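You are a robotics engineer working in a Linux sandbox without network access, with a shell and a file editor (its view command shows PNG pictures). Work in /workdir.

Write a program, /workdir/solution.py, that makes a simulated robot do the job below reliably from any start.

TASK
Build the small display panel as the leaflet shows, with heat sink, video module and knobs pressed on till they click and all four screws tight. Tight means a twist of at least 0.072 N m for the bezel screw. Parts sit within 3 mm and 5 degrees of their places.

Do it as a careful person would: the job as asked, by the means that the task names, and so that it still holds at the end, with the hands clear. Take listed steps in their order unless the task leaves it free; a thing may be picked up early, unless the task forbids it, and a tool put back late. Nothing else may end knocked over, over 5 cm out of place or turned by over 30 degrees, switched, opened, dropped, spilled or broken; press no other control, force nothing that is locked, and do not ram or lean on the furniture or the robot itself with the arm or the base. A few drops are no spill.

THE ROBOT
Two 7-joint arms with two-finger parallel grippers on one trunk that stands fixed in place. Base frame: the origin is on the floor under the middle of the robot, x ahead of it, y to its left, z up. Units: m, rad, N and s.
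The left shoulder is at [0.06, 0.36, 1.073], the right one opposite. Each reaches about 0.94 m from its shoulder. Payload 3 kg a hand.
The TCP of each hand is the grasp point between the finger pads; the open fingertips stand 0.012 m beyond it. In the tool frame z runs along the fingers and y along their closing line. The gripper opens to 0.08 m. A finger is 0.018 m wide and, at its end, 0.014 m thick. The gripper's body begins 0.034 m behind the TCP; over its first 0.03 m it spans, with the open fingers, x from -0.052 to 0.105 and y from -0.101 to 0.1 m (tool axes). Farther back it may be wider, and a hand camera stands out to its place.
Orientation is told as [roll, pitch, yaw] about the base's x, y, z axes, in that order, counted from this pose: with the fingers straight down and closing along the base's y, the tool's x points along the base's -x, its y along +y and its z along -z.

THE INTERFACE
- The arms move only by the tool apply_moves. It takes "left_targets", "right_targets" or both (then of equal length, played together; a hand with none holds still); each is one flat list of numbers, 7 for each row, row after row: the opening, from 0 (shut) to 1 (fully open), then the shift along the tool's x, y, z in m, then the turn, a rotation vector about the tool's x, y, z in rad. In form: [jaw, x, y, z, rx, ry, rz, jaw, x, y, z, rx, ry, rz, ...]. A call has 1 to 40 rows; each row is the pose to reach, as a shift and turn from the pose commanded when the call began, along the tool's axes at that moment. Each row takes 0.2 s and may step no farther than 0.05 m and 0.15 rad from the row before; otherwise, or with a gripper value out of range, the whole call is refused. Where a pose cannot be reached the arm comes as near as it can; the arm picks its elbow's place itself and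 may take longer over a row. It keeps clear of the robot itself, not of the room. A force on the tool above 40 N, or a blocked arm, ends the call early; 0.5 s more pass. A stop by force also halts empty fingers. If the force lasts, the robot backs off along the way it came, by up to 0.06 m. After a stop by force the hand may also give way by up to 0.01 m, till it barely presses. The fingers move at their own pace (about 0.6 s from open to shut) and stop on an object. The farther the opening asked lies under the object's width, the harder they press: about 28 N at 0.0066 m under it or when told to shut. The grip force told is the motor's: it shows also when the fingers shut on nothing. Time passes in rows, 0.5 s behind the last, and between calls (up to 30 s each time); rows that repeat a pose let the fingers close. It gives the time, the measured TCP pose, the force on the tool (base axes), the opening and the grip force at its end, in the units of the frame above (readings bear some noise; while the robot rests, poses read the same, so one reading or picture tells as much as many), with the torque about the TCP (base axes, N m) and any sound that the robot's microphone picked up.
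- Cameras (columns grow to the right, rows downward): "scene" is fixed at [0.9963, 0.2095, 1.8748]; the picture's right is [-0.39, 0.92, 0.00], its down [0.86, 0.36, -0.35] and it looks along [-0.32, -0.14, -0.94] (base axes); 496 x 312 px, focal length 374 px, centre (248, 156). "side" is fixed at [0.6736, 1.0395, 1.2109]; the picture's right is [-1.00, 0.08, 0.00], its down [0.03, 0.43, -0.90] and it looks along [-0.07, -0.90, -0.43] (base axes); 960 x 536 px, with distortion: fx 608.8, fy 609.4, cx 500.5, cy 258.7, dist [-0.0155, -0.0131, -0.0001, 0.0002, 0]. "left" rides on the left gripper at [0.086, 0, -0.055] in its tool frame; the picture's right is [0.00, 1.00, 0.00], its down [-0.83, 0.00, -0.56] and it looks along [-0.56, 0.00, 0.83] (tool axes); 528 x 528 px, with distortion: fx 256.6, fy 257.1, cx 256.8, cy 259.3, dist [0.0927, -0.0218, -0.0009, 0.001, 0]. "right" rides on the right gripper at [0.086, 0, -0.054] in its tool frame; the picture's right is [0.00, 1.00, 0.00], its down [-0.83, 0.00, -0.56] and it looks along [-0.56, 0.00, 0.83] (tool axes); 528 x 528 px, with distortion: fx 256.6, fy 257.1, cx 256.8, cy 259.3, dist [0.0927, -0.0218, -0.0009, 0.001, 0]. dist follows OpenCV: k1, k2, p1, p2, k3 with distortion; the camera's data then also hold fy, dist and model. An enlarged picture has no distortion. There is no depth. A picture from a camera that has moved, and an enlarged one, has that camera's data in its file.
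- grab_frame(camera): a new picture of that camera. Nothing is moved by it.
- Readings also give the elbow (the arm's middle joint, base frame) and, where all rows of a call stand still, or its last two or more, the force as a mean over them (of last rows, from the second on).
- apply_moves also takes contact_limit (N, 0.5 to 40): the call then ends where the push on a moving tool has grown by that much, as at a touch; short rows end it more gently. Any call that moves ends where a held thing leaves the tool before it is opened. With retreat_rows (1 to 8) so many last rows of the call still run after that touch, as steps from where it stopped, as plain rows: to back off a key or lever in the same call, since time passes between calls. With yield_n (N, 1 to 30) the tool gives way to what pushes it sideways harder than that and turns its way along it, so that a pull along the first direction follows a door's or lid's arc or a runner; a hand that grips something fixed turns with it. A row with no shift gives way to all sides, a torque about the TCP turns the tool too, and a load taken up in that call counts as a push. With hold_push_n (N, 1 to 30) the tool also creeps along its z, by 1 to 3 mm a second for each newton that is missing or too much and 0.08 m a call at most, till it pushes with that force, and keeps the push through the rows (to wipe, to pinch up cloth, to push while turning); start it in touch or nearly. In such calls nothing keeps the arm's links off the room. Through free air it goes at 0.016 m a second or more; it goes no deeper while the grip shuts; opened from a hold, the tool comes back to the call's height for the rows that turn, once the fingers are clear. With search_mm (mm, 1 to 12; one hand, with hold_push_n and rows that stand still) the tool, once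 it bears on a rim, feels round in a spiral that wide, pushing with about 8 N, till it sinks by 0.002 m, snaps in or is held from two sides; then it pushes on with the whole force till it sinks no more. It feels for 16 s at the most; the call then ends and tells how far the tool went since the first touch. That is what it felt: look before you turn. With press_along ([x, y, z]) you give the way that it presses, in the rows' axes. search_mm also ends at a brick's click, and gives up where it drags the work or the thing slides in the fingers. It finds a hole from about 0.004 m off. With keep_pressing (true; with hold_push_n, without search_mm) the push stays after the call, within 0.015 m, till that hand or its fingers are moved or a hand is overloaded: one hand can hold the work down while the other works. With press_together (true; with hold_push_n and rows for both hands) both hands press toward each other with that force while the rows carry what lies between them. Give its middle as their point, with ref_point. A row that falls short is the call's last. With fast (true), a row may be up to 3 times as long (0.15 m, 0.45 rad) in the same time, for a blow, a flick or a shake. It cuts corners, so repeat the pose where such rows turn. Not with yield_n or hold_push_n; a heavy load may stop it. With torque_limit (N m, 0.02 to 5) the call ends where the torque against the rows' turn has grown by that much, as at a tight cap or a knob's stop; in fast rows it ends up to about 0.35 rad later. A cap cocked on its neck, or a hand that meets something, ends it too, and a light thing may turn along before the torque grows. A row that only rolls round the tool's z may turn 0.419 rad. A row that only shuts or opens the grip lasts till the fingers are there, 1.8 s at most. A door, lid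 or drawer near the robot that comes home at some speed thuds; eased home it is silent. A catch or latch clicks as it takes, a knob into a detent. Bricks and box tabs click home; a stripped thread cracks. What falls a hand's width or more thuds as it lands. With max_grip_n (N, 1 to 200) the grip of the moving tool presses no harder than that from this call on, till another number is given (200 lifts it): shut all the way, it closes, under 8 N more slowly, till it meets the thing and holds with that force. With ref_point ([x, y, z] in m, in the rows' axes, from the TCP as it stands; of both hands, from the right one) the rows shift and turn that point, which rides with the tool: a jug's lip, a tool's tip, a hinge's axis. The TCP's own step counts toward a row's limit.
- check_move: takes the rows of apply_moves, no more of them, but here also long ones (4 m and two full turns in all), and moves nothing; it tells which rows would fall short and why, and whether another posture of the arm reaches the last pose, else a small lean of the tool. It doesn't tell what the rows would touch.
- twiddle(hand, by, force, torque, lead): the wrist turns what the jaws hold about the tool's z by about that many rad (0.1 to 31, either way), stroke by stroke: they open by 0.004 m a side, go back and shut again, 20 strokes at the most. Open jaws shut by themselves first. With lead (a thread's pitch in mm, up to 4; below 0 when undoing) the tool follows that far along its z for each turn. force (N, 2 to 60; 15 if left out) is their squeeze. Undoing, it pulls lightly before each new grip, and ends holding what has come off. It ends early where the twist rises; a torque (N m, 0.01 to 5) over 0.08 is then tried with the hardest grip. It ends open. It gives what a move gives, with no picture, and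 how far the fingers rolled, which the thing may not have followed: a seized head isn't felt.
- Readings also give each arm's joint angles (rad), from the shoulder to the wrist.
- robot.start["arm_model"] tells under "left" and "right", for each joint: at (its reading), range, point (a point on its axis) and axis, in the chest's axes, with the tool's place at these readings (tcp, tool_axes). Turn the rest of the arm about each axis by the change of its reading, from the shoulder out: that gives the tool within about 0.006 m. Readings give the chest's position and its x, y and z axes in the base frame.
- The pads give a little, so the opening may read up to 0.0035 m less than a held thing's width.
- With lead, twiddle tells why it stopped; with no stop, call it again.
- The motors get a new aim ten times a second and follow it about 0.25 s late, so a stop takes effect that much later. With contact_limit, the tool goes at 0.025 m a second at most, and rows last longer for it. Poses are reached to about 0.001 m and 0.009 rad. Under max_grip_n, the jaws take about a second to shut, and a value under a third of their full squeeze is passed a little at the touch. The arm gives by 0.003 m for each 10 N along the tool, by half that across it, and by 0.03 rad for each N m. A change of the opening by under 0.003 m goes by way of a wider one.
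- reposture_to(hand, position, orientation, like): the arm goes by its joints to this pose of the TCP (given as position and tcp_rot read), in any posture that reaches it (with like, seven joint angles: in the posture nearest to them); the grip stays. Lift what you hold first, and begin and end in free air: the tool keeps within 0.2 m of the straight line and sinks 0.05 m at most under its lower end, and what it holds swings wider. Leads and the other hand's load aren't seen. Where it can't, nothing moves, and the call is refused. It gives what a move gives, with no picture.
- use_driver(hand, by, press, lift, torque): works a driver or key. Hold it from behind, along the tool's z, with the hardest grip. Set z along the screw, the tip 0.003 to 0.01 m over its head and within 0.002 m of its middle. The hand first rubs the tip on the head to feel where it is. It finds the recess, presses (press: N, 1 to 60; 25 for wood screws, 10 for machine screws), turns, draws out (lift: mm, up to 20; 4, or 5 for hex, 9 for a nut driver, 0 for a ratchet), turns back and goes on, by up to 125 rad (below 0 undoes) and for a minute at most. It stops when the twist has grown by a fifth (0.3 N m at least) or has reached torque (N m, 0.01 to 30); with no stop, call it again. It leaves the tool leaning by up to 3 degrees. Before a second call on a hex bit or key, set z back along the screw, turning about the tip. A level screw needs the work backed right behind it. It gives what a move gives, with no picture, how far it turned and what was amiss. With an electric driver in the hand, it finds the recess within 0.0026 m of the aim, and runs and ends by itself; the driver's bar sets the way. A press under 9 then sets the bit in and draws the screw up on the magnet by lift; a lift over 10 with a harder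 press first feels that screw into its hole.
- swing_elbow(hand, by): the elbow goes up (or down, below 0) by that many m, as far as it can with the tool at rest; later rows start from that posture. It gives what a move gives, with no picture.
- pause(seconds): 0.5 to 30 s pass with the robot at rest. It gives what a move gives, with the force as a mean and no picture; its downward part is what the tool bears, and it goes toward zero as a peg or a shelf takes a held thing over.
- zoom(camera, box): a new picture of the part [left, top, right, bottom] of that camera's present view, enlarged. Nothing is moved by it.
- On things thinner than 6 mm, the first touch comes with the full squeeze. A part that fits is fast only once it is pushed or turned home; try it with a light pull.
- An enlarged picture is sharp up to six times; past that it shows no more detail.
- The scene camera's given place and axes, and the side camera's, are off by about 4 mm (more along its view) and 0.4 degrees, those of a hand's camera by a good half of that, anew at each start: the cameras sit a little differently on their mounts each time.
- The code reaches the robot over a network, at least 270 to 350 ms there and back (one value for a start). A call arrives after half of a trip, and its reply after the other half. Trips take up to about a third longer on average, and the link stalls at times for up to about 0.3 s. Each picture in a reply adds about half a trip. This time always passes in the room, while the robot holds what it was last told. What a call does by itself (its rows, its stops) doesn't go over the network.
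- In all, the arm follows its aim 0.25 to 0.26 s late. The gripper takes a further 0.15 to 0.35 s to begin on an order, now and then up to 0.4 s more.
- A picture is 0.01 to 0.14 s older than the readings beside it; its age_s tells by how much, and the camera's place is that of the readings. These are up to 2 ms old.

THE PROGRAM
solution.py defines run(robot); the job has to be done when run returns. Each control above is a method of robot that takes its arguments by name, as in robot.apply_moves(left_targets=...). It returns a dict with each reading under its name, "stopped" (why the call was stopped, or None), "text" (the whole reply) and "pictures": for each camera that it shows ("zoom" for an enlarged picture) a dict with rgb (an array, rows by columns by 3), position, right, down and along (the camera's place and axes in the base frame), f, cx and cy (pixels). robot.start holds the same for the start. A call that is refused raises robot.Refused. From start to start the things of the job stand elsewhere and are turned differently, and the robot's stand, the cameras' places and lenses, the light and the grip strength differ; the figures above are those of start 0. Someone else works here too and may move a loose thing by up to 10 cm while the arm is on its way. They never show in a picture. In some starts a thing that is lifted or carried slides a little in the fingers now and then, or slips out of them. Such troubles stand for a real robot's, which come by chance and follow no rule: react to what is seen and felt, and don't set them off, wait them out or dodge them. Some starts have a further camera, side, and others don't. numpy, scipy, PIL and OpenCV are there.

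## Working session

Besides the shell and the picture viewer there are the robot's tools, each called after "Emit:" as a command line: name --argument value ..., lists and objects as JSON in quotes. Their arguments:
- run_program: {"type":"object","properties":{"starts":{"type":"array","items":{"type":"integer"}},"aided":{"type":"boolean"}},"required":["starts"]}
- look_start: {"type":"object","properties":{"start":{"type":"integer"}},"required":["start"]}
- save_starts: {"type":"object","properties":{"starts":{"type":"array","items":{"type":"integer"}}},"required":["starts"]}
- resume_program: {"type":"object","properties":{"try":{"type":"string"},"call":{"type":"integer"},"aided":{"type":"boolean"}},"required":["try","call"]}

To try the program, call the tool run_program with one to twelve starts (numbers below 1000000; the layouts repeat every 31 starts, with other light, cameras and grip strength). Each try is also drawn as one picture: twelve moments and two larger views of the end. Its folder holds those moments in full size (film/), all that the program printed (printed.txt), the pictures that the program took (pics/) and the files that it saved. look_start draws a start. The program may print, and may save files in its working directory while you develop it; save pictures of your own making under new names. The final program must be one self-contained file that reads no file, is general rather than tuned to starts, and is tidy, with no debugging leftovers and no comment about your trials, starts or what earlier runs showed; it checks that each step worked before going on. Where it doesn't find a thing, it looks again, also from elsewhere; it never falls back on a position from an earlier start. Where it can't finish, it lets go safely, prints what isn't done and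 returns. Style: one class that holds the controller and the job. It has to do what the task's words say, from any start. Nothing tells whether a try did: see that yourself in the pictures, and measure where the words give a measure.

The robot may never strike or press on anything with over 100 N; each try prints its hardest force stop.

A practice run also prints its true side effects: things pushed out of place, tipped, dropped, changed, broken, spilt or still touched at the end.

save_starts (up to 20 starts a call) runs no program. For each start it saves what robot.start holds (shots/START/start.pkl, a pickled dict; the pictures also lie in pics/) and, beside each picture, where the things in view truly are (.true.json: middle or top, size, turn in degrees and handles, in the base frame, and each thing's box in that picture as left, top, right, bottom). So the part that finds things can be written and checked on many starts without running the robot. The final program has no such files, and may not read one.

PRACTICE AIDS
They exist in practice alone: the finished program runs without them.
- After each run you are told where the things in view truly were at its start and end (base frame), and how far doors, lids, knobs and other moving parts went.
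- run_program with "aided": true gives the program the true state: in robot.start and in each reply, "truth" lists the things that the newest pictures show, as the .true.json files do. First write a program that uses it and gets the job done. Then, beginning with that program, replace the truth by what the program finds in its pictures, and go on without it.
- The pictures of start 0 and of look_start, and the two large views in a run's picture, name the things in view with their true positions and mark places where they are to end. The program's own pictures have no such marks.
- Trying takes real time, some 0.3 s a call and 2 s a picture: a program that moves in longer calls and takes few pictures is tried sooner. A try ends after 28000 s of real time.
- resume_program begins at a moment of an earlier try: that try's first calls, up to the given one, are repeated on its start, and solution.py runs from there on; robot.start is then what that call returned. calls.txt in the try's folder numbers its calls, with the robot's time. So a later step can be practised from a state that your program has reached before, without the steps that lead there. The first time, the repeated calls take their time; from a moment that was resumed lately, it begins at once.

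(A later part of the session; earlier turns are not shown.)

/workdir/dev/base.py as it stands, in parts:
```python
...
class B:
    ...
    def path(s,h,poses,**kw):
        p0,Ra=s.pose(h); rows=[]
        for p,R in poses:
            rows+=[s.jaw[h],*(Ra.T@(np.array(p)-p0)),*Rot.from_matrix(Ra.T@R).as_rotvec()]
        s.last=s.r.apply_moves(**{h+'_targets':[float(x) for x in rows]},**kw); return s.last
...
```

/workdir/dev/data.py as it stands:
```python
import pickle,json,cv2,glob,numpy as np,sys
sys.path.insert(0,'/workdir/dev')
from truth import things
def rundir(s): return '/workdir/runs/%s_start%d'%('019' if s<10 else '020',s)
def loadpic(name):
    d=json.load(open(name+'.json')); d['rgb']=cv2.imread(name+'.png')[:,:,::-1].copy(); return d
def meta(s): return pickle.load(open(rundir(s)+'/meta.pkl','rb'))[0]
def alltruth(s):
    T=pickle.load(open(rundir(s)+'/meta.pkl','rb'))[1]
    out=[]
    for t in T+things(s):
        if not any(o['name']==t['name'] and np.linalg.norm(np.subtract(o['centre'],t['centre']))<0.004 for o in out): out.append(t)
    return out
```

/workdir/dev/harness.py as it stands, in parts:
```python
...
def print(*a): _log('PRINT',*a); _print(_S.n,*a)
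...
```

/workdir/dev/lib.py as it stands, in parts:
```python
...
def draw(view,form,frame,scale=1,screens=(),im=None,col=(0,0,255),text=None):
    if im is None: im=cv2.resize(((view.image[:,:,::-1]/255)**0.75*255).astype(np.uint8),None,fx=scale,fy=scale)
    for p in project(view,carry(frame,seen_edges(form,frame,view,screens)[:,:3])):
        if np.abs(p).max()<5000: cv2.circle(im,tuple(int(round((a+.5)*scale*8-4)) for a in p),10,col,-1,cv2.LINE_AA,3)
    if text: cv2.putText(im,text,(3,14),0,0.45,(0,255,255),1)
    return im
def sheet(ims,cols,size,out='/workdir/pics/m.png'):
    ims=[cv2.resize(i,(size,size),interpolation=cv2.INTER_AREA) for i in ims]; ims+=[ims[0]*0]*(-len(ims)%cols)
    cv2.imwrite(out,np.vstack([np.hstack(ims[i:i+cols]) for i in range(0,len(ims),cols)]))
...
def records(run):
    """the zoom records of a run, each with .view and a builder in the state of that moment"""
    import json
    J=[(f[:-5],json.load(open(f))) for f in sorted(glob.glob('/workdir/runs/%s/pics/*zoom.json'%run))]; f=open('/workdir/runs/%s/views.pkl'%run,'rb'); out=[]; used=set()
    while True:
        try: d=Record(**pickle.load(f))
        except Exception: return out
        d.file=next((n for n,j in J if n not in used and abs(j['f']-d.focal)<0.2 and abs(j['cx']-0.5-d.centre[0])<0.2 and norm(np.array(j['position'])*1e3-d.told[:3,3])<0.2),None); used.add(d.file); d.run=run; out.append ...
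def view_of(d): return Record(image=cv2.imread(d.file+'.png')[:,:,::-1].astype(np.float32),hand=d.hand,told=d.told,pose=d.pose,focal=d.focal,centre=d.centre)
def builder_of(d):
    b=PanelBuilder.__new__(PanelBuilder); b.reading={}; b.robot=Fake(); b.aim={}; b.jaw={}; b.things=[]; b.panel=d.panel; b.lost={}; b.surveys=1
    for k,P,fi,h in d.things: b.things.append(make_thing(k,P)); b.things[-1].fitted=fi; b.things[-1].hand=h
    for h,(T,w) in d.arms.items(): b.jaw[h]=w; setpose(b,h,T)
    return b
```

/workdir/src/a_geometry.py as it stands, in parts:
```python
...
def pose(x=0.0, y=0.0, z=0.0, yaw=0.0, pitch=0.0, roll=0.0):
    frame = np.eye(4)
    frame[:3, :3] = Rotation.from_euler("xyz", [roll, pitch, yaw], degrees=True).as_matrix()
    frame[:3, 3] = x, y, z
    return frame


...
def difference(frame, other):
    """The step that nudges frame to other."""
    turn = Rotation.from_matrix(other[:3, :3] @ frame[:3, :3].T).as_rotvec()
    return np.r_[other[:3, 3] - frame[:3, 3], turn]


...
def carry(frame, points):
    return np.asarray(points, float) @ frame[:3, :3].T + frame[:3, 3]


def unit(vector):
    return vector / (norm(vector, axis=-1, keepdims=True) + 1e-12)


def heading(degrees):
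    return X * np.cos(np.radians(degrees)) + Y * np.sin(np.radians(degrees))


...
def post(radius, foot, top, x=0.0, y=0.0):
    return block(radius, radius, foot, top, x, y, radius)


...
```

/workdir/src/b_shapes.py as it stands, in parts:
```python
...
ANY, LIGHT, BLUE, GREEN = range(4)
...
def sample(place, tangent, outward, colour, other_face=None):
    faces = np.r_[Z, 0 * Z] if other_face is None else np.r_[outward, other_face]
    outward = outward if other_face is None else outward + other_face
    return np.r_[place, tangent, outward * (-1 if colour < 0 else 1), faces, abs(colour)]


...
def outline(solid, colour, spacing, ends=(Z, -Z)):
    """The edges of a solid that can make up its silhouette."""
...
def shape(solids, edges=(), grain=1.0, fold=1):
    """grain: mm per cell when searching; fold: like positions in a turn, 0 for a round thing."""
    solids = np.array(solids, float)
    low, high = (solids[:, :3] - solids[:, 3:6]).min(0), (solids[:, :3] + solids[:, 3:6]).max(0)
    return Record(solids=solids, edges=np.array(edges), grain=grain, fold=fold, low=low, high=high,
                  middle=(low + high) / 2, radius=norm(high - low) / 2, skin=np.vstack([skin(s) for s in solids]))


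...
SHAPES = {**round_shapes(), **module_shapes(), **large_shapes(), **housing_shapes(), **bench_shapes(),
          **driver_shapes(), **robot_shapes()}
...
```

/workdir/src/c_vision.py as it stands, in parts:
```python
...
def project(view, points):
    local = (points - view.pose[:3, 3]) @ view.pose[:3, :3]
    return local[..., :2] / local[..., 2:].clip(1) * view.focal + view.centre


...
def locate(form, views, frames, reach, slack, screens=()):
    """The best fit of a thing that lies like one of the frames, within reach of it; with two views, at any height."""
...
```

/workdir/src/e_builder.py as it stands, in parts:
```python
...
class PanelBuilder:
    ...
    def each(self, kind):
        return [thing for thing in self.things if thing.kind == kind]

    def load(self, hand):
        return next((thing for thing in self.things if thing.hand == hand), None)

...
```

```bash
cd /workdir/dev; cat lib.py; cat mk.py; cat show.py; ls; ls ../runs | tail -30
```

```text
import glob,sys,os
os.environ['OMP_NUM_THREADS']='1'; os.environ['OPENBLAS_NUM_THREADS']='1'
sys.path.insert(0,'/workdir/dev')
exec(compile(''.join(open(f).read() for f in sorted(glob.glob('/workdir/src/*.py'))),'all','exec'))
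from data import *
np.set_printoptions(precision=2,suppress=True,linewidth=200)
NAME={'bezel screw':'screw','control knob':'knob','round speaker':'speaker','heat sink':'sink','video module':'video','main board':'board','display module':'display','panel bezel':'bezel','panel housing':'housing','electric cross screwdriver':'driver'}
def draw(view,form,frame,scale=1,screens=(),im=None,col=(0,0,255),text=None):
    if im is None: im=cv2.resize(((view.image[:,:,::-1]/255)**0.75*255).astype(np.uint8),None,fx=scale,fy=scale)
    for p in project(view,carry(frame,seen_edges(form,frame,view,screens)[:,:3])):
        if np.abs(p).max()<5000: cv2.circle(im,tuple(int(round((a+.5)*scale*8-4)) for a in p),10,col,-1,cv2.LINE_AA,3)
    if text: cv2.putText(im,text,(3,14),0,0.45,(0,255,255),1)
    return im
def sheet(ims,cols,size,out='/workdir/pics/m.png'):
    ims=[cv2.resize(i,(size,size),interpolation=cv2.INTER_AREA) for i in ims]; ims+=[ims[0]*0]*(-len(ims)%cols)
    cv2.imwrite(out,np.vstack([np.hstack(ims[i:i+cols]) for i in range(0,len(ims),cols)]))
def zooms(kind,starts=range(20)):
    for s in starts:
        for n,i,h,f,P,t in meta(s):
            if NAME.get(n,n)==kind:
                v=make_view(loadpic(rundir(s)+'/'+f),h,np.eye(4))
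                if t is None or in_picture(v,project(v,np.array(t['centre'])*1e3)): yield s,f,v,t

def tune(build,x0,cases,slack=(20,2,0.3),rounds=4,reach=None,grain_reach=1.0):
    """cases: list of [views, pose]; Gauss-Newton on the model's parameters with poses refitted"""
    x=np.array(x0,float)
    for it in range(rounds):
        F=build(x); A=np.eye(len(x))*1.0; b=np.zeros(len(x)); qs=[]
        D=[]
        for k in range(len(x)):
            G=build(x+1e-4*np.eye(len(x))[k])
            if len(G.edges)!=len(F.edges): G=build(x-1e-4*np.eye(len(x))[k]); D.append(-(G.edges[:,:3]-F.edges[:,:3])/1e-4)
            else: D.append((G.edges[:,:3]-F.edges[:,:3])/1e-4)
        idx={tuple(p):i for i,p in enumerate(F.edges[:,:3])}
        for c in cases:
            r=fit(F,c[1],c[0],slack,reach=reach); qs.append(r.quality)
            J=[];E=[];W=[]
            for v in c[0]:
                m=match_edges(F,r.pose,v,grain_reach*(1 if it<2 else 0.5))
                if m is None: continue
                e=misses(m,r.pose); ii=[idx[tuple(p)] for p in m.points]; P=m.points; cols=[]
                for d in D:
                    m.points=P+0.01*d[ii]; cols.append((misses(m,r.pose)-e)/0.01)
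                m.points=P
                for k in range(6): cols.append((misses(m,nudged(r.pose,np.eye(6)[k]*1e-4))-e)/1e-4)
                J.append(np.array(cols).T);E.append(e);W.append(0.3*m.weight/(1+(2*e/m.span)**2))
            if not J: continue
            J=np.vstack(J);E=np.concatenate(E);W=np.concatenate(W); n=len(x)
            N=J.T*W@J; g=-J.T*W@E
            S=np.diag(1/np.r_[slack[0],slack[0],slack[1],np.radians([slack[2],slack[2],20])]**2); N[n:,n:]+=S; g[n:]+=S@difference(r.pose,c[1])
            K=N[:n,n:]@inv(N[n:,n:]); A+=N[:n,:n]-K@N[n:,:n]; b+=g[:n]-K@g[n:]
        print('  q',np.percentile(qs,[5,50]).round(3),x.round(2))
        x=x+np.linalg.solve(A,b)
    return x

def cviews(s,names=('survey',)):
    Q,M=pickle.load(open('/workdir/dev/cal.pkl','rb'))[s]
    return Q,[make_view(loadpic(rundir(s)+'/'+f),h,M[h]) for n,i,h,f,_,_ in meta(s) if NAME.get(n,n) in names]
def tpose(s,name):
    t=[t for t in alltruth(s) if NAME.get(t['name'],t['name'])==name][0]
    return pose(t['centre'][0]*1e3,t['centre'][1]*1e3,t['foot_top_z'][0]*1e3,t['yaw'])
def ortho(v,frame,hx,hy,k,step=20):
    xs=np.arange(-hx*k,hx*k)/k; ys=np.arange(hy*k,-hy*k,-1)/k
    P=np.stack([*np.meshgrid(xs,ys),np.zeros((len(ys),len(xs)))],-1)
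    im=cv2.remap(((v.image[:,:,::-1]/255)**0.75*255).astype(np.uint8),project(v,carry(frame,P)).astype(np.float32),None,cv2.INTER_CUBIC); o=im.copy()
    for x in range(-(hx//step)*step,hx,step): cv2.line(o,(int((x+hx)*k),0),(int((x+hx)*k),9999),(0,0,255),1); cv2.putText(im,str(x),(int((x+hx)*k)+1,10),0,0.35,(0,0,255))
    for y in range(-(hy//step)*step,hy,step): cv2.line(o,(0,int((hy-y)*k)),(9999,int((hy-y)*k)),(0,0,255),1); cv2.putText(im,str(y),(1,int((hy-y)*k)-1),0,0.35,(0,0,255))
    return cv2.addWeighted(im,0.75,o,0.25,0)

import base64,zlib
class Fake:
    def check_move(s,**k): return dict(text='ok')
def setpose(b,h,T,w=None):
    b.aim[h]=T; r=Rotation.from_matrix((T@inv(DOWN))[:3,:3]).as_euler('xyz')
    b.reading.update({h+'_position':T[:3,3]/1e3,h+'_tcp_rot':r,h+'_gripper_width':(b.jaw[h] if w is None else w)/1e3})
def load_state(run,call):
    b=PanelBuilder.__new__(PanelBuilder); b.__dict__.update(pickle.loads(zlib.decompress(base64.b64decode(open('/workdir/runs/%s/state%s.txt'%(run,call)).read()))))
    for t in b.things: t.form=SHAPES[t.kind]
    b.reading={}; b.robot=Fake()
    for h in HANDS: setpose(b,h,b.aim[h])
    return b

def records(run):
    """the zoom records of a run, each with .view and a builder in the state of that moment"""
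    import json
    J=[(f[:-5],json.load(open(f))) for f in sorted(glob.glob('/workdir/runs/%s/pics/*zoom.json'%run))]; f=open('/workdir/runs/%s/views.pkl'%run,'rb'); out=[]; used=set()
    while True:
        try: d=Record(**pickle.load(f))
        except Exception: return out
        d.file=next((n for n,j in J if n not in used and abs(j['f']-d.focal)<0.2 and abs(j['cx']-0.5-d.centre[0])<0.2 and norm(np.array(j['position'])*1e3-d.told[:3,3])<0.2),None); used.add(d.file); d.run=run; out.append(d)
def view_of(d): return Record(image=cv2.imread(d.file+'.png')[:,:,::-1].astype(np.float32),hand=d.hand,told=d.told,pose=d.pose,focal=d.focal,centre=d.centre)
def builder_of(d):
    b=PanelBuilder.__new__(PanelBuilder); b.reading={}; b.robot=Fake(); b.aim={}; b.jaw={}; b.things=[]; b.panel=d.panel; b.lost={}; b.surveys=1
    for k,P,fi,h in d.things: b.things.append(make_thing(k,P)); b.things[-1].fitted=fi; b.things[-1].hand=h
    for h,(T,w) in d.arms.items(): b.jaw[h]=w; setpose(b,h,T)
    return b
"""mk.py [final | RUNDIR CALL] [-m 'code of main']"""
import sys,glob
a=sys.argv[1:]; main=None
if '-m' in a: i=a.index('-m'); main=a[i+1]; a=a[:i]
s=''.join(open(f).read() for f in sorted(glob.glob('/workdir/src/*.py')))
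if a!=['final']:
    h=open('/workdir/dev/hooks.py').read()
    if main: h+='def _main(b):\n'+''.join('    '+l+'\n' for l in main.split('\n'))
    h+='_STATE=%r; _CALL=%s\n'%((open(glob.glob('/workdir/runs/%s*/state%s.txt'%(a[0],a[1]))[0]).read(),a[1]) if a else (None,0))
    import pickle,time
    h+='_SEED=%d; _STARTS=%r\n'%(time.time()%1e5,{round(float(d['left_position'][0]*1e3+d['right_position'][1]*7e3),1):i for i in range(20) for d in [pickle.load(open('/workdir/shots/%d/start.pkl'%i,'rb'))]})
    s+=open('/workdir/dev/harness.py').read().replace('#HOOKS\n',h)
compile(s,'s','exec'); open('/workdir/solution.py','w').write(s)
"""show.py RUN:CALL ... : raw zoom pictures of these calls"""
from lib import *
ims=[]; R={}; size=int(os.environ.get('S',320)); cols=int(os.environ.get('C',4))
for a in sys.argv[1:]:
    run,ns=a.split(':'); run=run.replace('s','_start'); R[run]=R.get(run) or records(run)
    for n in ns.split(','):
        L=[d for d in R[run] if d.n<=int(n.rstrip('-'))]; d=L[-1-n.count('-')]
        im=((view_of(d).image[:,:,::-1]/255)**0.75*255).astype(np.uint8); cv2.putText(im,'%s %d'%(run,d.n),(3,20),0,0.7,(0,255,255),2); ims.append(im)
sheet(ims,cols,size)
all.sh
ba.py
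base.py
base2.py
bf.py
big_bezel.pkl
big_board.pkl
big_display.pkl
big_holder.pkl
big_leaflet.pkl
big_rest.pkl
big_screwdriver.pkl
big_tray.pkl
cal.pkl
cal0.npy
cal0.py
collect.py
data.py
dry.py
dry2.py
ed.py
feat.py
feat2.py
harness.py
hooks.py
layout0.pkl
layout1.pkl
layout10.pkl
layout11.pkl
layout12.pkl
layout13.pkl
layout14.pkl
layout15.pkl
layout16.pkl
layout17.pkl
layout18.pkl
layout19.pkl
layout2.pkl
layout3.pkl
layout4.pkl
layout5.pkl
layout6.pkl
layout7.pkl
layout8.pkl
layout9.pkl
lg
lib.py
lookstats.py
main_drop.txt
main_drop2.txt
mc.py
mk.py
mont.py
patches.pkl
rehunt.py
rehunt2.py
relook.py
show.py
smoke.py
t1.py
t10.py
t11.py
t12.py
t13.py
t14.py
t15.py
t16.py
t17.py
t18.py
t19.py
t2.py
t20.py
t21.py
t3.py
t4.py
t5.py
t6.py
t7.py
t8.py
t9.py
truth.py
vis.py
windows.pkl
windows2.pkl
036_start46
036_start47
036_start48
036_start49
036_start50
037_start47
038_start47
039_start33
039_start35
039_start37
039_start39
039_start40
039_start41
039_start42
039_start43
039_start62
039_start63
039_start78
039_start79
040_start20
040_start21
040_start22
040_start23
040_start24
040_start25
040_start26
040_start27
040_start28
040_start29
040_start30
```

```bash
cd /workdir/dev; cat harness.py; cat hooks.py; cat lg; ./lg 040_start22 480 640 170 | head -170
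```

```text
# ================= dev harness
import time as _t, pickle as _pk, base64 as _b64, zlib as _zl, traceback as _tb
np.set_printoptions(precision=1, suppress=True, linewidth=200)
_S = Record(n=0, pic=0, truth=None, b=None, depth=0, fits=[], part=None, drops={}, rng=np.random.default_rng(0))
_NAME={'bezel screw':'screw','control knob':'knob','round speaker':'speaker','heat sink':'sink','video module':'video','main board':'board','display module':'display','panel bezel':'bezel','panel housing':'housing','electric cross screwdriver':'driver'}
def _p(f): return '(%.1f %.1f %.1f y%.1f t%.1f)' % (*f[:3, 3], bearing(f[:3, 0]), tilt(f))
def _d(d): return '[%.2f %.2f %.2f|%.1f %.1f %.1f]' % (*d[:3], *np.degrees(d[3:]))
_F=open('log.txt','w'); _print=print
def _log(*a): _print('%4d %4d' % (_S.n, _S.b.reading['time_s'] if _S.b else 0), *a, flush=True, file=_F)
def print(*a): _log('PRINT',*a); _print(_S.n,*a)
import re as _re
def _short(t): return _re.sub(r'stopped in row (\d+) \(\w+ hand\):', r'r\1', (t or '').split('; the commanded')[0]).replace('the force on the tool changed by as much as was asked','touch').replace('the torque grew by the amount asked','torque').replace('it sank and bears again, or is held from two sides','sank')[:150]
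class _Robot:
    def __init__(s, r): s.r = r; s.start = r.start; s.Refused = r.Refused
    def __getattr__(s, name):
        def call(**kw):
            drop = False
            if name == 'apply_moves' and len(kw) == 1:
                key = next(iter(kw)); h = key[:-8]; rows = np.reshape(kw[key], (-1, 7)); load = _S.b.load(h)
                if load and _S.drops.get(load.kind) and len(rows) > 5 and _S.rng.random() < (0.35 if load.kind in ('screw', 'driver') else 0.6):
                    i = _S.rng.integers(len(rows) - 1); rows = np.vstack([rows] + [rows[-1]] * 9)[:i + 7]; rows[i:i + 4, 0] = min(1, (_S.b.opening(h) + 14) / 80)
                    kw[key] = [float(x) for x in np.vstack([rows] + [rows[-1]] * 3).ravel()]; drop = True; _S.drops[load.kind] -= 1
            r = getattr(s.r, name)(**kw); _S.n += 1
            if drop:
                _log('INJECTED', load.kind, 'w %.1f' % (r[h + '_gripper_width'] * 1e3))
                r = dict(r, stopped='the held thing left the tool' if r[h + '_gripper_width'] < 0.003 else 'cut short')
            if name == 'reposture_to': _log('   .reposture', kw['hand'], np.array(_S.b.reading[kw['hand'] + '_joint angles']))
            if name == 'zoom':
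                _S.pic += 1; _S.truth = r.get('truth')
            if name == 'check_move' and 'fall short' in r['text']: _log('   .chk', r['text'][:40], r['text'][r['text'].find('('):][:130])
            if name == 'apply_moves':
                h = 'left' if 'left_targets' in kw else 'right'; o = {k: v for k, v in kw.items() if k in ('contact_limit', 'hold_push_n', 'search_mm', 'torque_limit')}
                if o or r['stopped'] or r.get('heard') or 'out of reach' in r['text'] or norm(r[h+'_ft_force'])>6:
                    _log('   .mv', h, *o.values(), 'z %.1f' % (r[h + '_position'][2] * 1e3), 'F', np.array(r[h + '_ft_force']), 'w %.1f' % (r[h + '_gripper_width'] * 1e3), r.get('heard') or '', _short(r['stopped']), 'OUT' * ('out of reach' in r['text']))
            return r
        return call
def _truth(part):
    c = [t for t in _S.truth or [] if _NAME.get(t['name']) == part.kind]
    if not c: return ''
    t = min(c, key=lambda t: norm(np.array(t['centre']) * 1e3 - middle(part)))
    return 'T-err %s tilt %s foot %d' % (middle(part) - np.array(t['centre']) * 1e3, t['tilt'], t['foot_top_z'][0]*1e3)
def _wrap(name, after):
    f = getattr(PanelBuilder, name)
    def g(self, *a, **k):
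        t0 = _t.process_time()
        if name in ('look', 'has_slid'): _S.fits = []; _S.part = a[-1]
        try: r = f(self, *a, **k)
        except RuntimeError as e: _log('!!', name, e); raise
        t0 = _t.process_time() - t0; _log(name, after(self, r, *a), 'cpu %.0f' % t0 if t0 > 5 else ''); return r
    setattr(PanelBuilder, name, g)
def _spy(name):
    f = globals()[name]
    def g(form, *a, **k):
        _S.depth += 1
        try: r = f(form, *a, **k)
        finally: _S.depth -= 1
        if not _S.depth:
            _S.last = r; _S.fits = _S.fits[-9:] + [r]; kind = [k for k, v in SHAPES.items() if v is form][0]; views = a[1] if 'fit' in name else a[0]
            scr = next((x for x in a[3:] if isinstance(x, list)), ())
            if name != 'sweep' and (r.evidence > 1.8 or len(views) > 1 or name != 'locate'):
                for i, v in enumerate(views):
                    im = ((v.image[:, :, ::-1] / 255) ** 0.75 * 255).astype(np.uint8)
                    for p in project(v, carry(r.pose, seen_edges(form, r.pose, v, scr)[:, :3])):
                        if np.abs(p).max() < 5000: cv2.circle(im, tuple(int(round(x * 8)) for x in p), 10, (0, 0, 255), -1, cv2.LINE_AA, 3)
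                    cv2.imwrite('v%04d_%s_%d_q%02d.jpg' % (_S.n, kind, i, r.quality * 100), im)
        return r
    globals()[name] = g
for _n in ('fit', 'best_fit', 'locate', 'sweep'): _spy(_n)
_q = lambda: 'q%.2f e%.1f' % (_S.last.quality, _S.last.evidence)
def _save(b):
    d = {k: v for k, v in b.__dict__.items() if k not in ('robot', 'reading') and not callable(v)}
    d['lens'] = {h: dict(l, rgb=np.zeros(l['rgb'].shape, np.uint8)) for h, l in d['lens'].items()}
    d['things'] = [Record(**dict(vars(t), form=None)) for t in b.things]
    open('state%d.txt' % _S.n, 'w').write(_b64.b64encode(_zl.compress(_pk.dumps(d))).decode()); return 'saved %d' % _S.n
#HOOKS
def run(robot):
    r = _Robot(robot); t0 = _t.time()
    if _STATE:
        b = PanelBuilder.__new__(PanelBuilder); b.__dict__.update(_pk.loads(_zl.decompress(_b64.b64decode(_STATE)))); b.robot = r; _S.n = _CALL
        b.reading = r.pause(seconds=0.5)
        for t in b.things: t.form = SHAPES[t.kind]; vars(t).setdefault('fast', False); vars(t).setdefault('trail', [])
        for k, v in dict(lost={}, surveys=1, driver_home=None).items(): vars(b).setdefault(k, v)
    else: b = PanelBuilder(r)
    _S.b = b; _S.start = _STARTS.get(round(robot.start['left_position'][0] * 1e3 + robot.start['right_position'][1] * 7e3, 1)); _S.rng = np.random.default_rng(_SEED + int(robot.start['left_position'][0] * 1e4))
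    try: _main(b)
    except Exception: _log(_tb.format_exc()); print(_tb.format_exc()[-200:])
    print('END pictures', _S.pic, 'real', int(_t.time() - t0), 'cpu', int(_t.process_time()))
_wrap('find_housing', lambda s, r: (_p(s.panel), *[_d(difference(pose(), s.mount[h]) * [1, 1, 1, 17.45, 17.45, 17.45]) for h in HANDS], _save(s)))
_wrap('find_large', lambda s, r, k, *a: (k, _q(), _p(_S.last.pose)))
_wrap('identify', lambda s, r, p: '%s %s %s' % (s.things[-1].kind, _q(), _p(s.things[-1].pose)) if r else 'nothing at %s' % p)
_wrap('survey', lambda s, r, *a: (s.missing([*SMALL, *LARGE]), _save(s)))
_wrap('hunt', lambda s, r, k: '%s -> %s %s' % (k, s.things[-1].kind, _p(s.things[-1].pose)))
def _best(s, p):
    f = max(_S.fits, key=lambda f: s.credit(p.kind, f, p)) if _S.fits else None
    return 'q%.2f e%.1f' % (f.quality, s.credit(p.kind, f, p)) if f else 'noview'
_wrap('look', lambda s, r, h, p: '%s %s %s %s rel %s %s' % (p.kind, h, 'ok' if r else 'NO', _best(s, p), _p(inv(s.panel) @ p.pose), _truth(p)))
_wrap('gauge', lambda s, r, h, k: '%s %s %s %s' % (k, h, _q(), _p(s.panel)))
_wrap('plan', lambda s, r, p, *t: r and '%s %s w%d cost %.1f grip %.0f pick %s' % (p.kind, r.hand, r.grip.width, r.effort, 180 - tilt(r.grip.frame), stance(r.hand, r.start @ r.grip.frame)[3:]))
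_wrap('close_on', lambda s, r, p, h, g, st: 'w %.1f hover %s off %s' % (s.opening(h), _q(), _d(difference(inv(g.frame), inv(s.tool(h)) @ st))))
def _pre(name):
    f = getattr(PanelBuilder, name)
    def g(self, p): _S.before = p.pose; return f(self, p)
    setattr(PanelBuilder, name, g)
_pre('has_slid')
_wrap('has_slid', lambda s, r, p: '%s %s %s %s %s at %s' % (p.kind, r, _q(), _d(difference(inv(s.tool(p.hand)) @ _S.before, inv(s.tool(p.hand)) @ _S.last.pose)), _truth(p), stance(p.hand, s.tool(p.hand))[3:].round()))
_wrap('drag', lambda s, r, p: _p(inv(s.panel) @ p.pose))
_wrap('press_home', lambda s, r, p: p.fast)
_wrap('set_aside', lambda s, r, p: _p(inv(s.panel) @ p.pose))
_wrap('free_cramped', lambda s, r: (r, _save(s)))
_wrap('install', lambda s, r, k, *a: (k, '=========' if r else '', _save(s)))
_wrap('sight', lambda s, r, d, sc: '%s %s lean %.0f screw %s %s' % (_q(), _d(difference(d.pose, _S.last.pose)), tilt(d.pose), _p(inv(s.panel) @ sc.pose), _truth(sc)))
_wrap('set_bit', lambda s, r, d, rc: rc - d.pose[:3, 3])
_wrap('tighten', lambda s, r, seat: (bool(r), _q(), _p(inv(s.panel) @ _S.last.pose), _truth(make_thing('screw', _S.last.pose)), '=========', _save(s)))
_wrap('stow_driver', lambda s, r: (r, _save(s)))
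def _quiet():
    f = PanelBuilder.recover
    def g(s): f(s); _save(s)
    PanelBuilder.recover = g
_quiet()
_V = open('views.pkl', 'wb')
def _keep():
    f = PanelBuilder.zoom
    def g(s, hand, points, margin):
        v = f(s, hand, points, margin); fr = [x for x in _tb.extract_stack() if x.name in vars(PanelBuilder)]
        _pk.dump(dict(n=_S.n, by=[x.name for x in fr][-4:], hand=hand, pose=v.pose, told=v.told, focal=v.focal, centre=v.centre, points=np.atleast_2d(points)[:6], truth=_S.truth, lost=list(s.lost), part=_S.part and (_S.part.kind, _S.part.pose), panel=s.panel,
                      things=[(t.kind, t.pose, t.fitted, t.hand) for t in s.things], arms={h: (s.tool(h), s.opening(h)) for h in HANDS}), _V); _V.flush(); return v
    PanelBuilder.zoom = g
_keep()
def _build(b, go_on=False, skip=()):
    old = b.persist; done = {k: sum(t.fitted for t in b.each(k)) for k in RECIPES}; resumed = b.surveys
    def persist(step, *a, **k):
        if step == b.find_housing and b.panel is not None: return True
        if step == b.take_stock and resumed: return done['board'] or old(b.free_cramped) or True
        if step == b.install and done[a[0]]: done[a[0]] -= 1; return True
        if step == b.install and a[0] in skip or step in (b.tighten, b.stow_driver) and 'driver' in skip: return True
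        if step == b.tighten and [t for t in b.each('screw') if t.fast and offset(b.panel @ a[0], t.pose) < 12]: return True
        r = old(step, *a, **k)
        if not r: print('GAVE UP', a[:1] if step == b.install else '')
        return r or go_on and step == b.install and a[0] in SMALL
    b.persist = persist
    b.build()
def _turn_over(b, kind, leans):
    """puts a part on the bench with one of the leans"""
    def step():
        part = b.fetch(kind, lambda t: -tilt(t.pose)); F = part.form; places = []
        for spot in {tuple(carry(p[1], F.middle)[:2].round()) for p in b.spare_places(part)}:
            for (i, lean), way, side in product(enumerate(leans), range(0, 360, 30), range(0, 360, 90 if F.fold else 15)):
                turn = pose(yaw=way, pitch=lean) @ pose(yaw=side); places.append((3 * i + way % 7, shifted(turn, np.r_[spot, BENCH] - np.r_[carry(turn, F.middle)[:2], carry(turn, F.skin)[:, 2].min()])))
        b.pick(part, b.plan_hard(part, places)); b.put(part, places); _log('TURNED', kind, _p(inv(b.panel) @ part.pose), _save(b)); return True
    return b.persist(step, tries=3)
_main = _build
#!/bin/bash
# lg RUN FROM TO
awk -v a=$2 -v b=$3 '$1+0>=a && $1+0<=b && $1 ~ /^[0-9]+$/' /workdir/runs/$1/log.txt | grep -v -E 'PRINT|recover saved|!! (look|sight|set_bit)' | cut -c1-${4:-140}
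 480  900 has_slid driver True q0.96 e4.4 [0.74 1.54 -1.71|-0.8 0.5 -0.7]  at [ 26. -30. -25.] 
 483  903 has_slid driver False q0.96 e4.4 [-0.43 0.18 -0.48|-0.0 -0.1 0.1]  at [ 26. -31. -26.] 
 489  914 sight q0.84 e4.8 [1.12 -2.17 -0.00|0.0 0.0 -0.8] lean 0 screw (109.8 44.2 37.8 y152.6 t1.0)  
 491  916    .mv right 2.5 z 1008.8 F [-0.3  0.5 -2.4] w 42.3  r7 touch 
 493  920    .mv right 2.5 z 1010.9 F [ 0.2  0.1 -3.6] w 42.3  r5 touch 
 495  923    .mv right 2.5 z 1008.8 F [-0.3 -0.2 -1.9] w 42.3  r8 touch 
 495  926 set_bit [0.3 0.9 2.2] 
 496  926    .mv right 12 0.15 z 1003.6 F [-1.7 -0.2 -1.3] w 42.3  r26 torque 
 498  933 tighten (True, 'q0.83 e4.2', '(110.0 44.5 33.2 y87.3 t0.7)', '', '=========', 'saved 498') 
 504  946 has_slid driver False q0.96 e4.4 [1.39 0.16 -1.76|0.6 0.5 0.9]  at [ 35. -21. -26.] 
 510  957 sight q0.65 e2.8 [-1.15 -0.11 0.00|-0.0 0.0 0.9] lean 0 screw (-108.0 -39.5 37.6 y-175.3 t1.4)  
 512  959    .mv right 2.5 z 1010.8 F [ 0.9  0.2 -3. ] w 41.9  r6 touch 
 512  961 set_bit [ 0.5  0.  -0. ] 
 513  961    .mv right 12 0.15 z 1002.3 F [-1.4  2.5  8.1] w 41.9   
 515  972 tighten (False, 'q0.78 e3.3', '(-108.2 -39.6 33.7 y86.6 t0.4)', '', '=========', 'saved 515') 
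 522  983 has_slid driver True q0.89 e3.9 [3.77 1.40 -2.01|0.9 0.9 1.6]  at [ 35. -21. -26.] 
 525  986 has_slid driver False q0.91 e4.0 [1.18 -0.01 -1.90|-0.3 0.9 -0.3]  at [ 35. -20. -24.] 
 531  997 !! tighten the bit is not to be seen over the screw
 538 1009 has_slid driver False q0.86 e3.6 [-0.57 -0.16 1.04|0.3 -0.2 0.3]  at [ 36. -21. -24.] 
 544 1020 !! tighten the bit is not to be seen over the screw
 551 1032 has_slid driver False q0.89 e3.8 [1.44 -0.41 -2.00|-0.3 0.8 -0.5]  at [ 36. -20. -24.] 
 557 1043 !! tighten the bit is not to be seen over the screw
 564 1055 has_slid driver False q0.86 e3.6 [0.75 -0.63 -1.12|0.0 0.5 -0.2]  at [ 36. -20. -24.] 
 571 1067 sight q0.59 e2.1 [-0.90 -2.05 -0.00|-0.0 0.0 0.7] lean 0 screw (-108.0 -39.7 33.5 y94.2 t1.4)  
 573 1069    .mv right 2.5 z 1006.1 F [-0.2  0.2 -1.5] w 41.9  r9 touch 
 573 1072 set_bit [0.1 0.  1.5] 
 574 1072    .mv right 12 0.15 z 1006.1 F [-0.3  0.7 10.1] w 41.9   
 576 1083 tighten (False, 'q0.82 e4.1', '(-108.0 -39.5 33.4 y90.4 t0.4)', '', '=========', 'saved 576') 
 582 1092 has_slid driver False q0.89 e3.9 [1.84 -0.86 -2.43|0.2 1.0 -0.2]  at [ 36. -21. -24.] 
 588 1103 !! tighten the bit is not to be seen over the screw
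 595 1115 has_slid driver False q0.87 e3.6 [-0.11 -0.80 0.78|-0.2 0.0 -0.5]  at [ 36. -21. -24.] 
 602 1128 sight q0.62 e2.4 [-0.56 -2.24 0.00|-0.0 -0.0 41.8] lean 0 screw (-108.2 -39.6 33.6 y84.0 t1.5)  
 604 1130    .mv right 2.5 z 1006.2 F [-0.2 -0.1 -3.4] w 41.9  r6 touch 
 606 1133    .mv right 2.5 z 1006.0 F [ 0.7 -0.3 -2.5] w 41.9  r7 touch 
 606 1136 set_bit [-0.5  0.2  1.7] 
 607 1136    .mv right 12 0.15 z 1005.9 F [-0.8 -0.1  8.1] w 41.8   
 609 1146 tighten (False, 'q0.81 e4.0', '(-108.2 -39.5 33.5 y91.6 t0.4)', '', '=========', 'saved 609') 
 615 1156 has_slid driver False q0.87 e3.7 [1.69 -1.54 -1.55|0.2 0.9 -0.4]  at [ 36. -20. -24.] 
 621 1167 !! tighten the bit is not to be seen over the screw
 628 1179 has_slid driver False q0.89 e3.8 [0.07 -1.48 0.70|-0.1 -0.0 -0.7]  at [ 36. -20. -24.] 
 634 1190 sight q0.53 e1.4 [1.61 1.00 -0.00|-0.0 -0.0 8.6] lean 0 screw (-108.0 -39.7 33.6 y95.3 t1.5)  
 636 1192    .mv right 2.5 z 1002.1 F [ 0.  -0.6 -0.8] w 41.8  r10 touch 
 636 1195 set_bit [-0.3  0.3  5.6] 
 637 1195    .mv right 12 0.15 z 1001.9 F [-2.5  2.3 10. ] w 42.5   
 639 1206 tighten (False, 'q0.77 e3.1', '(-108.1 -39.7 33.9 y95.1 t0.2)', '', '=========', 'saved 639') 
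```

```bash
cd /workdir/dev; ./lg 040_start22 640 760 170 | head -60; cat > tb.py <<'E'
from lib import *
def sights(run):
    R=[d for d in records(run) if 'sight' in d.by and d.file]; out=[]
    for d in R:
        if out and d.n-out[-1][-1].n<=4 and len(out[-1])<2: out[-1].append(d)
        else: out.append([d])
    return out
if __name__=='__main__':
    ims=[]
    for g in sights('040_start22'):
        if g[-1].n in (489,510,531,571,602,634):
            for d in g:
                v=view_of(d); b=builder_of(d); drv=b.each('driver')[0]
                ims.append(draw(v,SHAPES['bit'],drv.pose,text=str(d.n)))
    sheet(ims,4,380)
E
python3 tb.py
```

```text
 646 1217 has_slid driver True q0.86 e3.6 [-1.72 2.23 2.34|1.7 -0.6 3.3]  at [ 36. -21. -24.] 
 649 1220 has_slid driver False q0.84 e3.4 [-0.32 -0.05 -0.08|0.1 -0.1 0.1]  at [ 36. -19. -20.] 
 655 1231 sight q0.71 e3.4 [-0.61 0.02 -0.00|-0.0 0.0 -4.8] lean 0 screw (-107.8 -39.4 33.3 y84.9 t1.1)  
 657 1233    .mv right 2.5 z 1005.8 F [ 0.   0.  -3.2] w 42.4  r9 touch 
 657 1236 set_bit [-0.1  0.3  2.3] 
 658 1236    .mv right 12 0.15 z 1003.2 F [ 0.3  1.  -1.4] w 42.4  r7 torque 
 660 1240 tighten (True, 'q0.78 e3.7', '(-107.9 -39.5 33.4 y83.7 t0.3)', '', '=========', 'saved 660') 
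 666 1250 has_slid driver False q0.85 e3.6 [-0.65 -0.65 -0.04|-0.2 -0.1 -0.5]  at [ 35. -21. -20.] 
 672 1261 sight q0.77 e4.1 [1.20 -1.82 -0.00|0.0 0.0 4.6] lean 0 screw (-107.9 44.3 37.0 y171.8 t1.7)  
 674 1263    .mv right 2.5 z 1007.0 F [ 0.5  0.1 -3.3] w 42.4  r10 touch 
 676 1268    .mv right 2.5 z 1006.7 F [ 0.3 -0.3 -2.6] w 42.4  r10 touch 
 676 1271 set_bit [-0.1 -0.7  5.1] 
 677 1271    .mv right 12 0.15 z 1002.9 F [ 0.   0.1 -1.6] w 42.3  r26 torque 
 679 1279 tighten (True, 'q0.79 e3.4', '(-108.0 44.3 33.3 y98.9 t0.1)', '', '=========', 'saved 679') 
 686 1295 has_slid driver False q0.85 e3.5 [0.84 -2.05 -1.44|-0.1 0.5 -1.1]  at [ 18. -36. -18.] 
 688 1297    .mv right 3 z 967.6 F [-0.4  0.3 -3.4] w 41.9   
 689 1306    .mv right 3 z 945.9 F [ 0.2 -0.1 -2.4] w 41.9  r20 touch 
 691 1314 stow_driver (False, 'saved 691') 
 699 1325 look driver right ok q0.89 e6.9 rel (318.0 134.3 -9.4 y119.4 t1.4)  
 699 1325 stow_driver (True, 'saved 699') 
 705 1335 look knob right ok q0.78 e4.0 rel (334.7 -136.6 -4.3 y90.0 t0.4)  
 705 1335 plan knob right w30 cost -1.2 grip 0 pick [-0.2  0.2 -2.3] 
 708 1341 !! install the knob has moved
 712 1346 look knob right NO q0.14 e0.0 rel (334.7 -136.6 -4.3 y90.0 t0.4)  
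 712 1346 !! install the knob is not where it was
 728 1364 look knob right ok q0.79 e4.8 rel (306.9 -85.0 -3.7 y78.2 t0.8)  
 728 1364 hunt knob -> knob (557.1 -316.4 750.3 y-12.1 t0.8) 
 732 1372 look knob right ok q0.79 e4.1 rel (306.6 -85.0 -4.0 y90.8 t2.7)  
 732 1372 plan knob right w30 cost -0.8 grip 0 pick [-2.6  0.4 -4.6] 
 736 1378    .mv right 4 z 771.6 F [ 0.7 -1.   0. ] w 36.9   
 737 1383 close_on w 29.0 hover q0.90 e4.4 off [-0.15 0.18 0.27|0.1 0.0 -0.0] 
 741 1389 has_slid knob False q0.91 e4.1 [-1.02 1.07 -0.02|-1.3 -3.1 15.8]  at [-0. -0.  6.] 
 742 1389 gauge bezel right q0.88 e4.7 (643.8 -8.2 754.0 y-90.5 t0.0) 
 744 1392    .mv right 3 z 834.8 F [0.5 0.  0. ] w 29.0  r5 touch 
 745 1394    .mv right 10 z 834.0 F [-1.6  0.5  7.6] w 29.0   
 746 1396    .mv right 10 3 z 823.1 F [0.  0.6 0.3] w 28.4  r8 sank 
 748 1407 install ('knob', '', 'saved 748') cpu 8
 754 1414 look knob right ok q0.75 e4.3 rel (99.2 0.9 47.0 y171.5 t1.0)  
 755 1414 gauge bezel right q0.95 e8.1 (643.6 -10.0 754.0 y-90.3 t0.0) 
 755 1414 plan knob right w30 cost 3.5 grip 0 pick [ 1.   0.1 -2.4] 
 759 1423    .mv right 3 z 833.0 F [ 0.8 -0.3  0.7] w 0.0 snap r8 touch 
 760 1426    .mv right 20 z 832.9 F [-5.7 -1.9 21.2] w 0.0   
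```

View /workdir/pics/m.png

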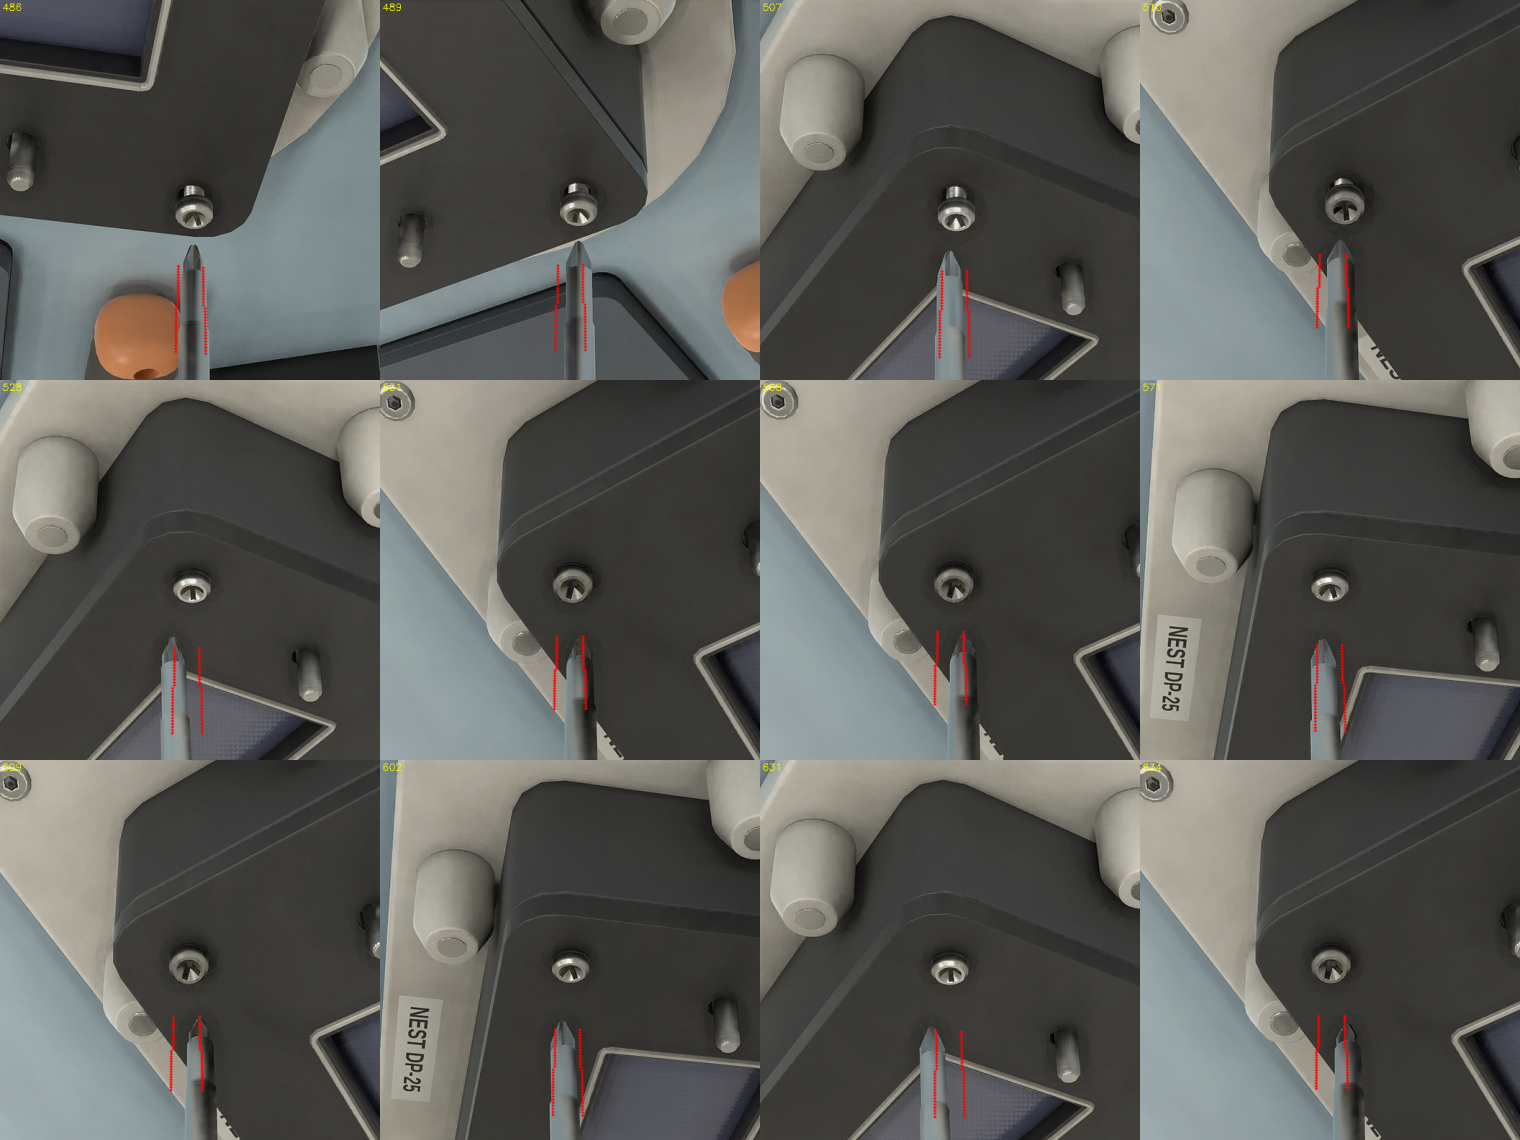

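```bash
cd /workdir/dev; cat > tb2.py <<'E'
from tb import *
import pickle
cases=[]
for run in sorted(os.listdir('/workdir/runs')):
    if not os.path.exists('/workdir/runs/%s/views.pkl'%run): continue
    try: G=sights(run)
    except Exception as e: print(run,e); continue
    for g in G: cases.append(g)
    print(run,len(G),[len(g) for g in G if len(g)<2],end='; ')
for g in cases:
    for d in g: d.truth=None
pickle.dump(cases,open('bits.pkl','wb')); print(len(cases))
E
python3 tb2.py
```

```text
025_start2 0 []; 029_start2 0 []; 034_start0 0 []; 034_start1 0 []; 034_start13 0 []; 034_start14 0 []; 034_start15 0 []; 034_start17 0 []; 034_start18 0 []; 034_start19 0 []; 034_start2 0 []; 034_start3 0 []; 035_start0 0 []; 035_start1 0 []; 035_start13 0 []; 035_start14 0 []; 035_start15 0 []; 035_start17 0 []; 035_start18 0 []; 035_start19 0 []; 035_start2 0 []; 035_start3 0 []; 036_start31 5 []; 036_start32 4 []; 036_start34 4 []; 036_start36 5 []; 036_start38 4 []; 036_start44 4 []; 036_start45 4 []; 036_start46 4 []; 036_start47 5 []; 036_start48 0 []; 036_start49 4 []; 036_start50 5 []; 037_start47 0 []; 038_start47 0 []; 039_start33 0 []; 039_start35 0 []; 039_start37 0 []; 039_start39 0 []; 039_start40 0 []; 039_start41 0 []; 039_start42 0 []; 039_start43 0 []; 039_start62 0 []; 039_start63 0 []; 039_start78 0 []; 039_start79 0 []; 040_start20 0 []; 040_start21 5 []; 040_start22 13 []; 040_start23 5 []; 040_start24 5 []; 040_start25 4 []; 040_start26 4 []; 040_start27 4 []; 040_start28 4 []; 040_start29 4 []; 040_start30 4 []; 100
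```

```bash
cd /workdir/dev; cat > tb3.py <<'E'
from tb import *
import pickle
cases=pickle.load(open('bits.pkl','rb'))
def cone(foot_radius, top_radius, foot, top, spacing):
    slope, samples = (top_radius - foot_radius) / (top - foot), []
    for a, rise in product(np.arange(7.5, 360, 15), np.arange(0, top - foot, spacing)):
        one, other = (unit(heading(a + turn) - slope * Z) for turn in (-7.5, 7.5))
        line = Z + slope * heading(a)
        samples.append(sample(foot_radius * heading(a) + foot * Z + rise * line, line, one, ANY, other))
    return samples
def build(x):
    shaft = [post(x[0], 7.5, 19), post(x[1], 21, 32)]
    return shape(shaft, [edge for part in shaft for edge in outline(part, ANY, 0.8, ends=())]+cone(x[2],x[3],0.5,6,0.5), 0.5, 0)
if __name__=='__main__':
    F=build([2.9,3.3,0.9,2.8]); ims=[]
    for g in cases[::9][:12]:
        V=[view_of(d) for d in g]; b=builder_of(g[-1]); drv=b.each('driver')[0]
        r=locate(F,V,[drv.pose],8,(5,5,0.1))
        print(g[0].run,g[-1].n,round(r.quality,2),difference(drv.pose,r.pose)[:3])
        for v in V:
            im=draw(v,F,r.pose,3); c=(project(v,carry(r.pose,[0,0,12]))*3).astype(int); im=cv2.copyMakeBorder(im,300,300,300,300,0); s=int(17*3*v.focal/norm(v.pose[:3,3]-r.pose[:3,3]))
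            ims.append(im[c[1]+300-s:c[1]+300+s,c[0]+300-s:c[0]+300+s])
    sheet(ims,6,260)
E
python3 tb3.py
```

```text
036_start31 439 0.92 [ 0.19  0.12 -0.11]
036_start34 492 0.89 [-0.03  1.16 -0.05]
036_start38 515 0.8 [-0.99  0.43  0.52]
036_start45 469 0.9 [-1.66  0.19 -1.09]
036_start47 572 0.85 [ 0.53 -2.8  -0.12]
036_start50 491 0.89 [ 0.35 -0.35 -0.89]
040_start22 489 0.9 [ 1.03 -2.25 -0.09]
040_start22 634 0.79 [-0.32 -7.68  1.62]
040_start24 467 0.92 [-0.9   1.03 -0.76]
040_start26 460 0.9 [-0.73 -0.45 -0.97]
040_start28 484 0.83 [-0.01  0.41 -1.69]
040_start30 544 0.86 [-1.5  -0.35  0.35]
```

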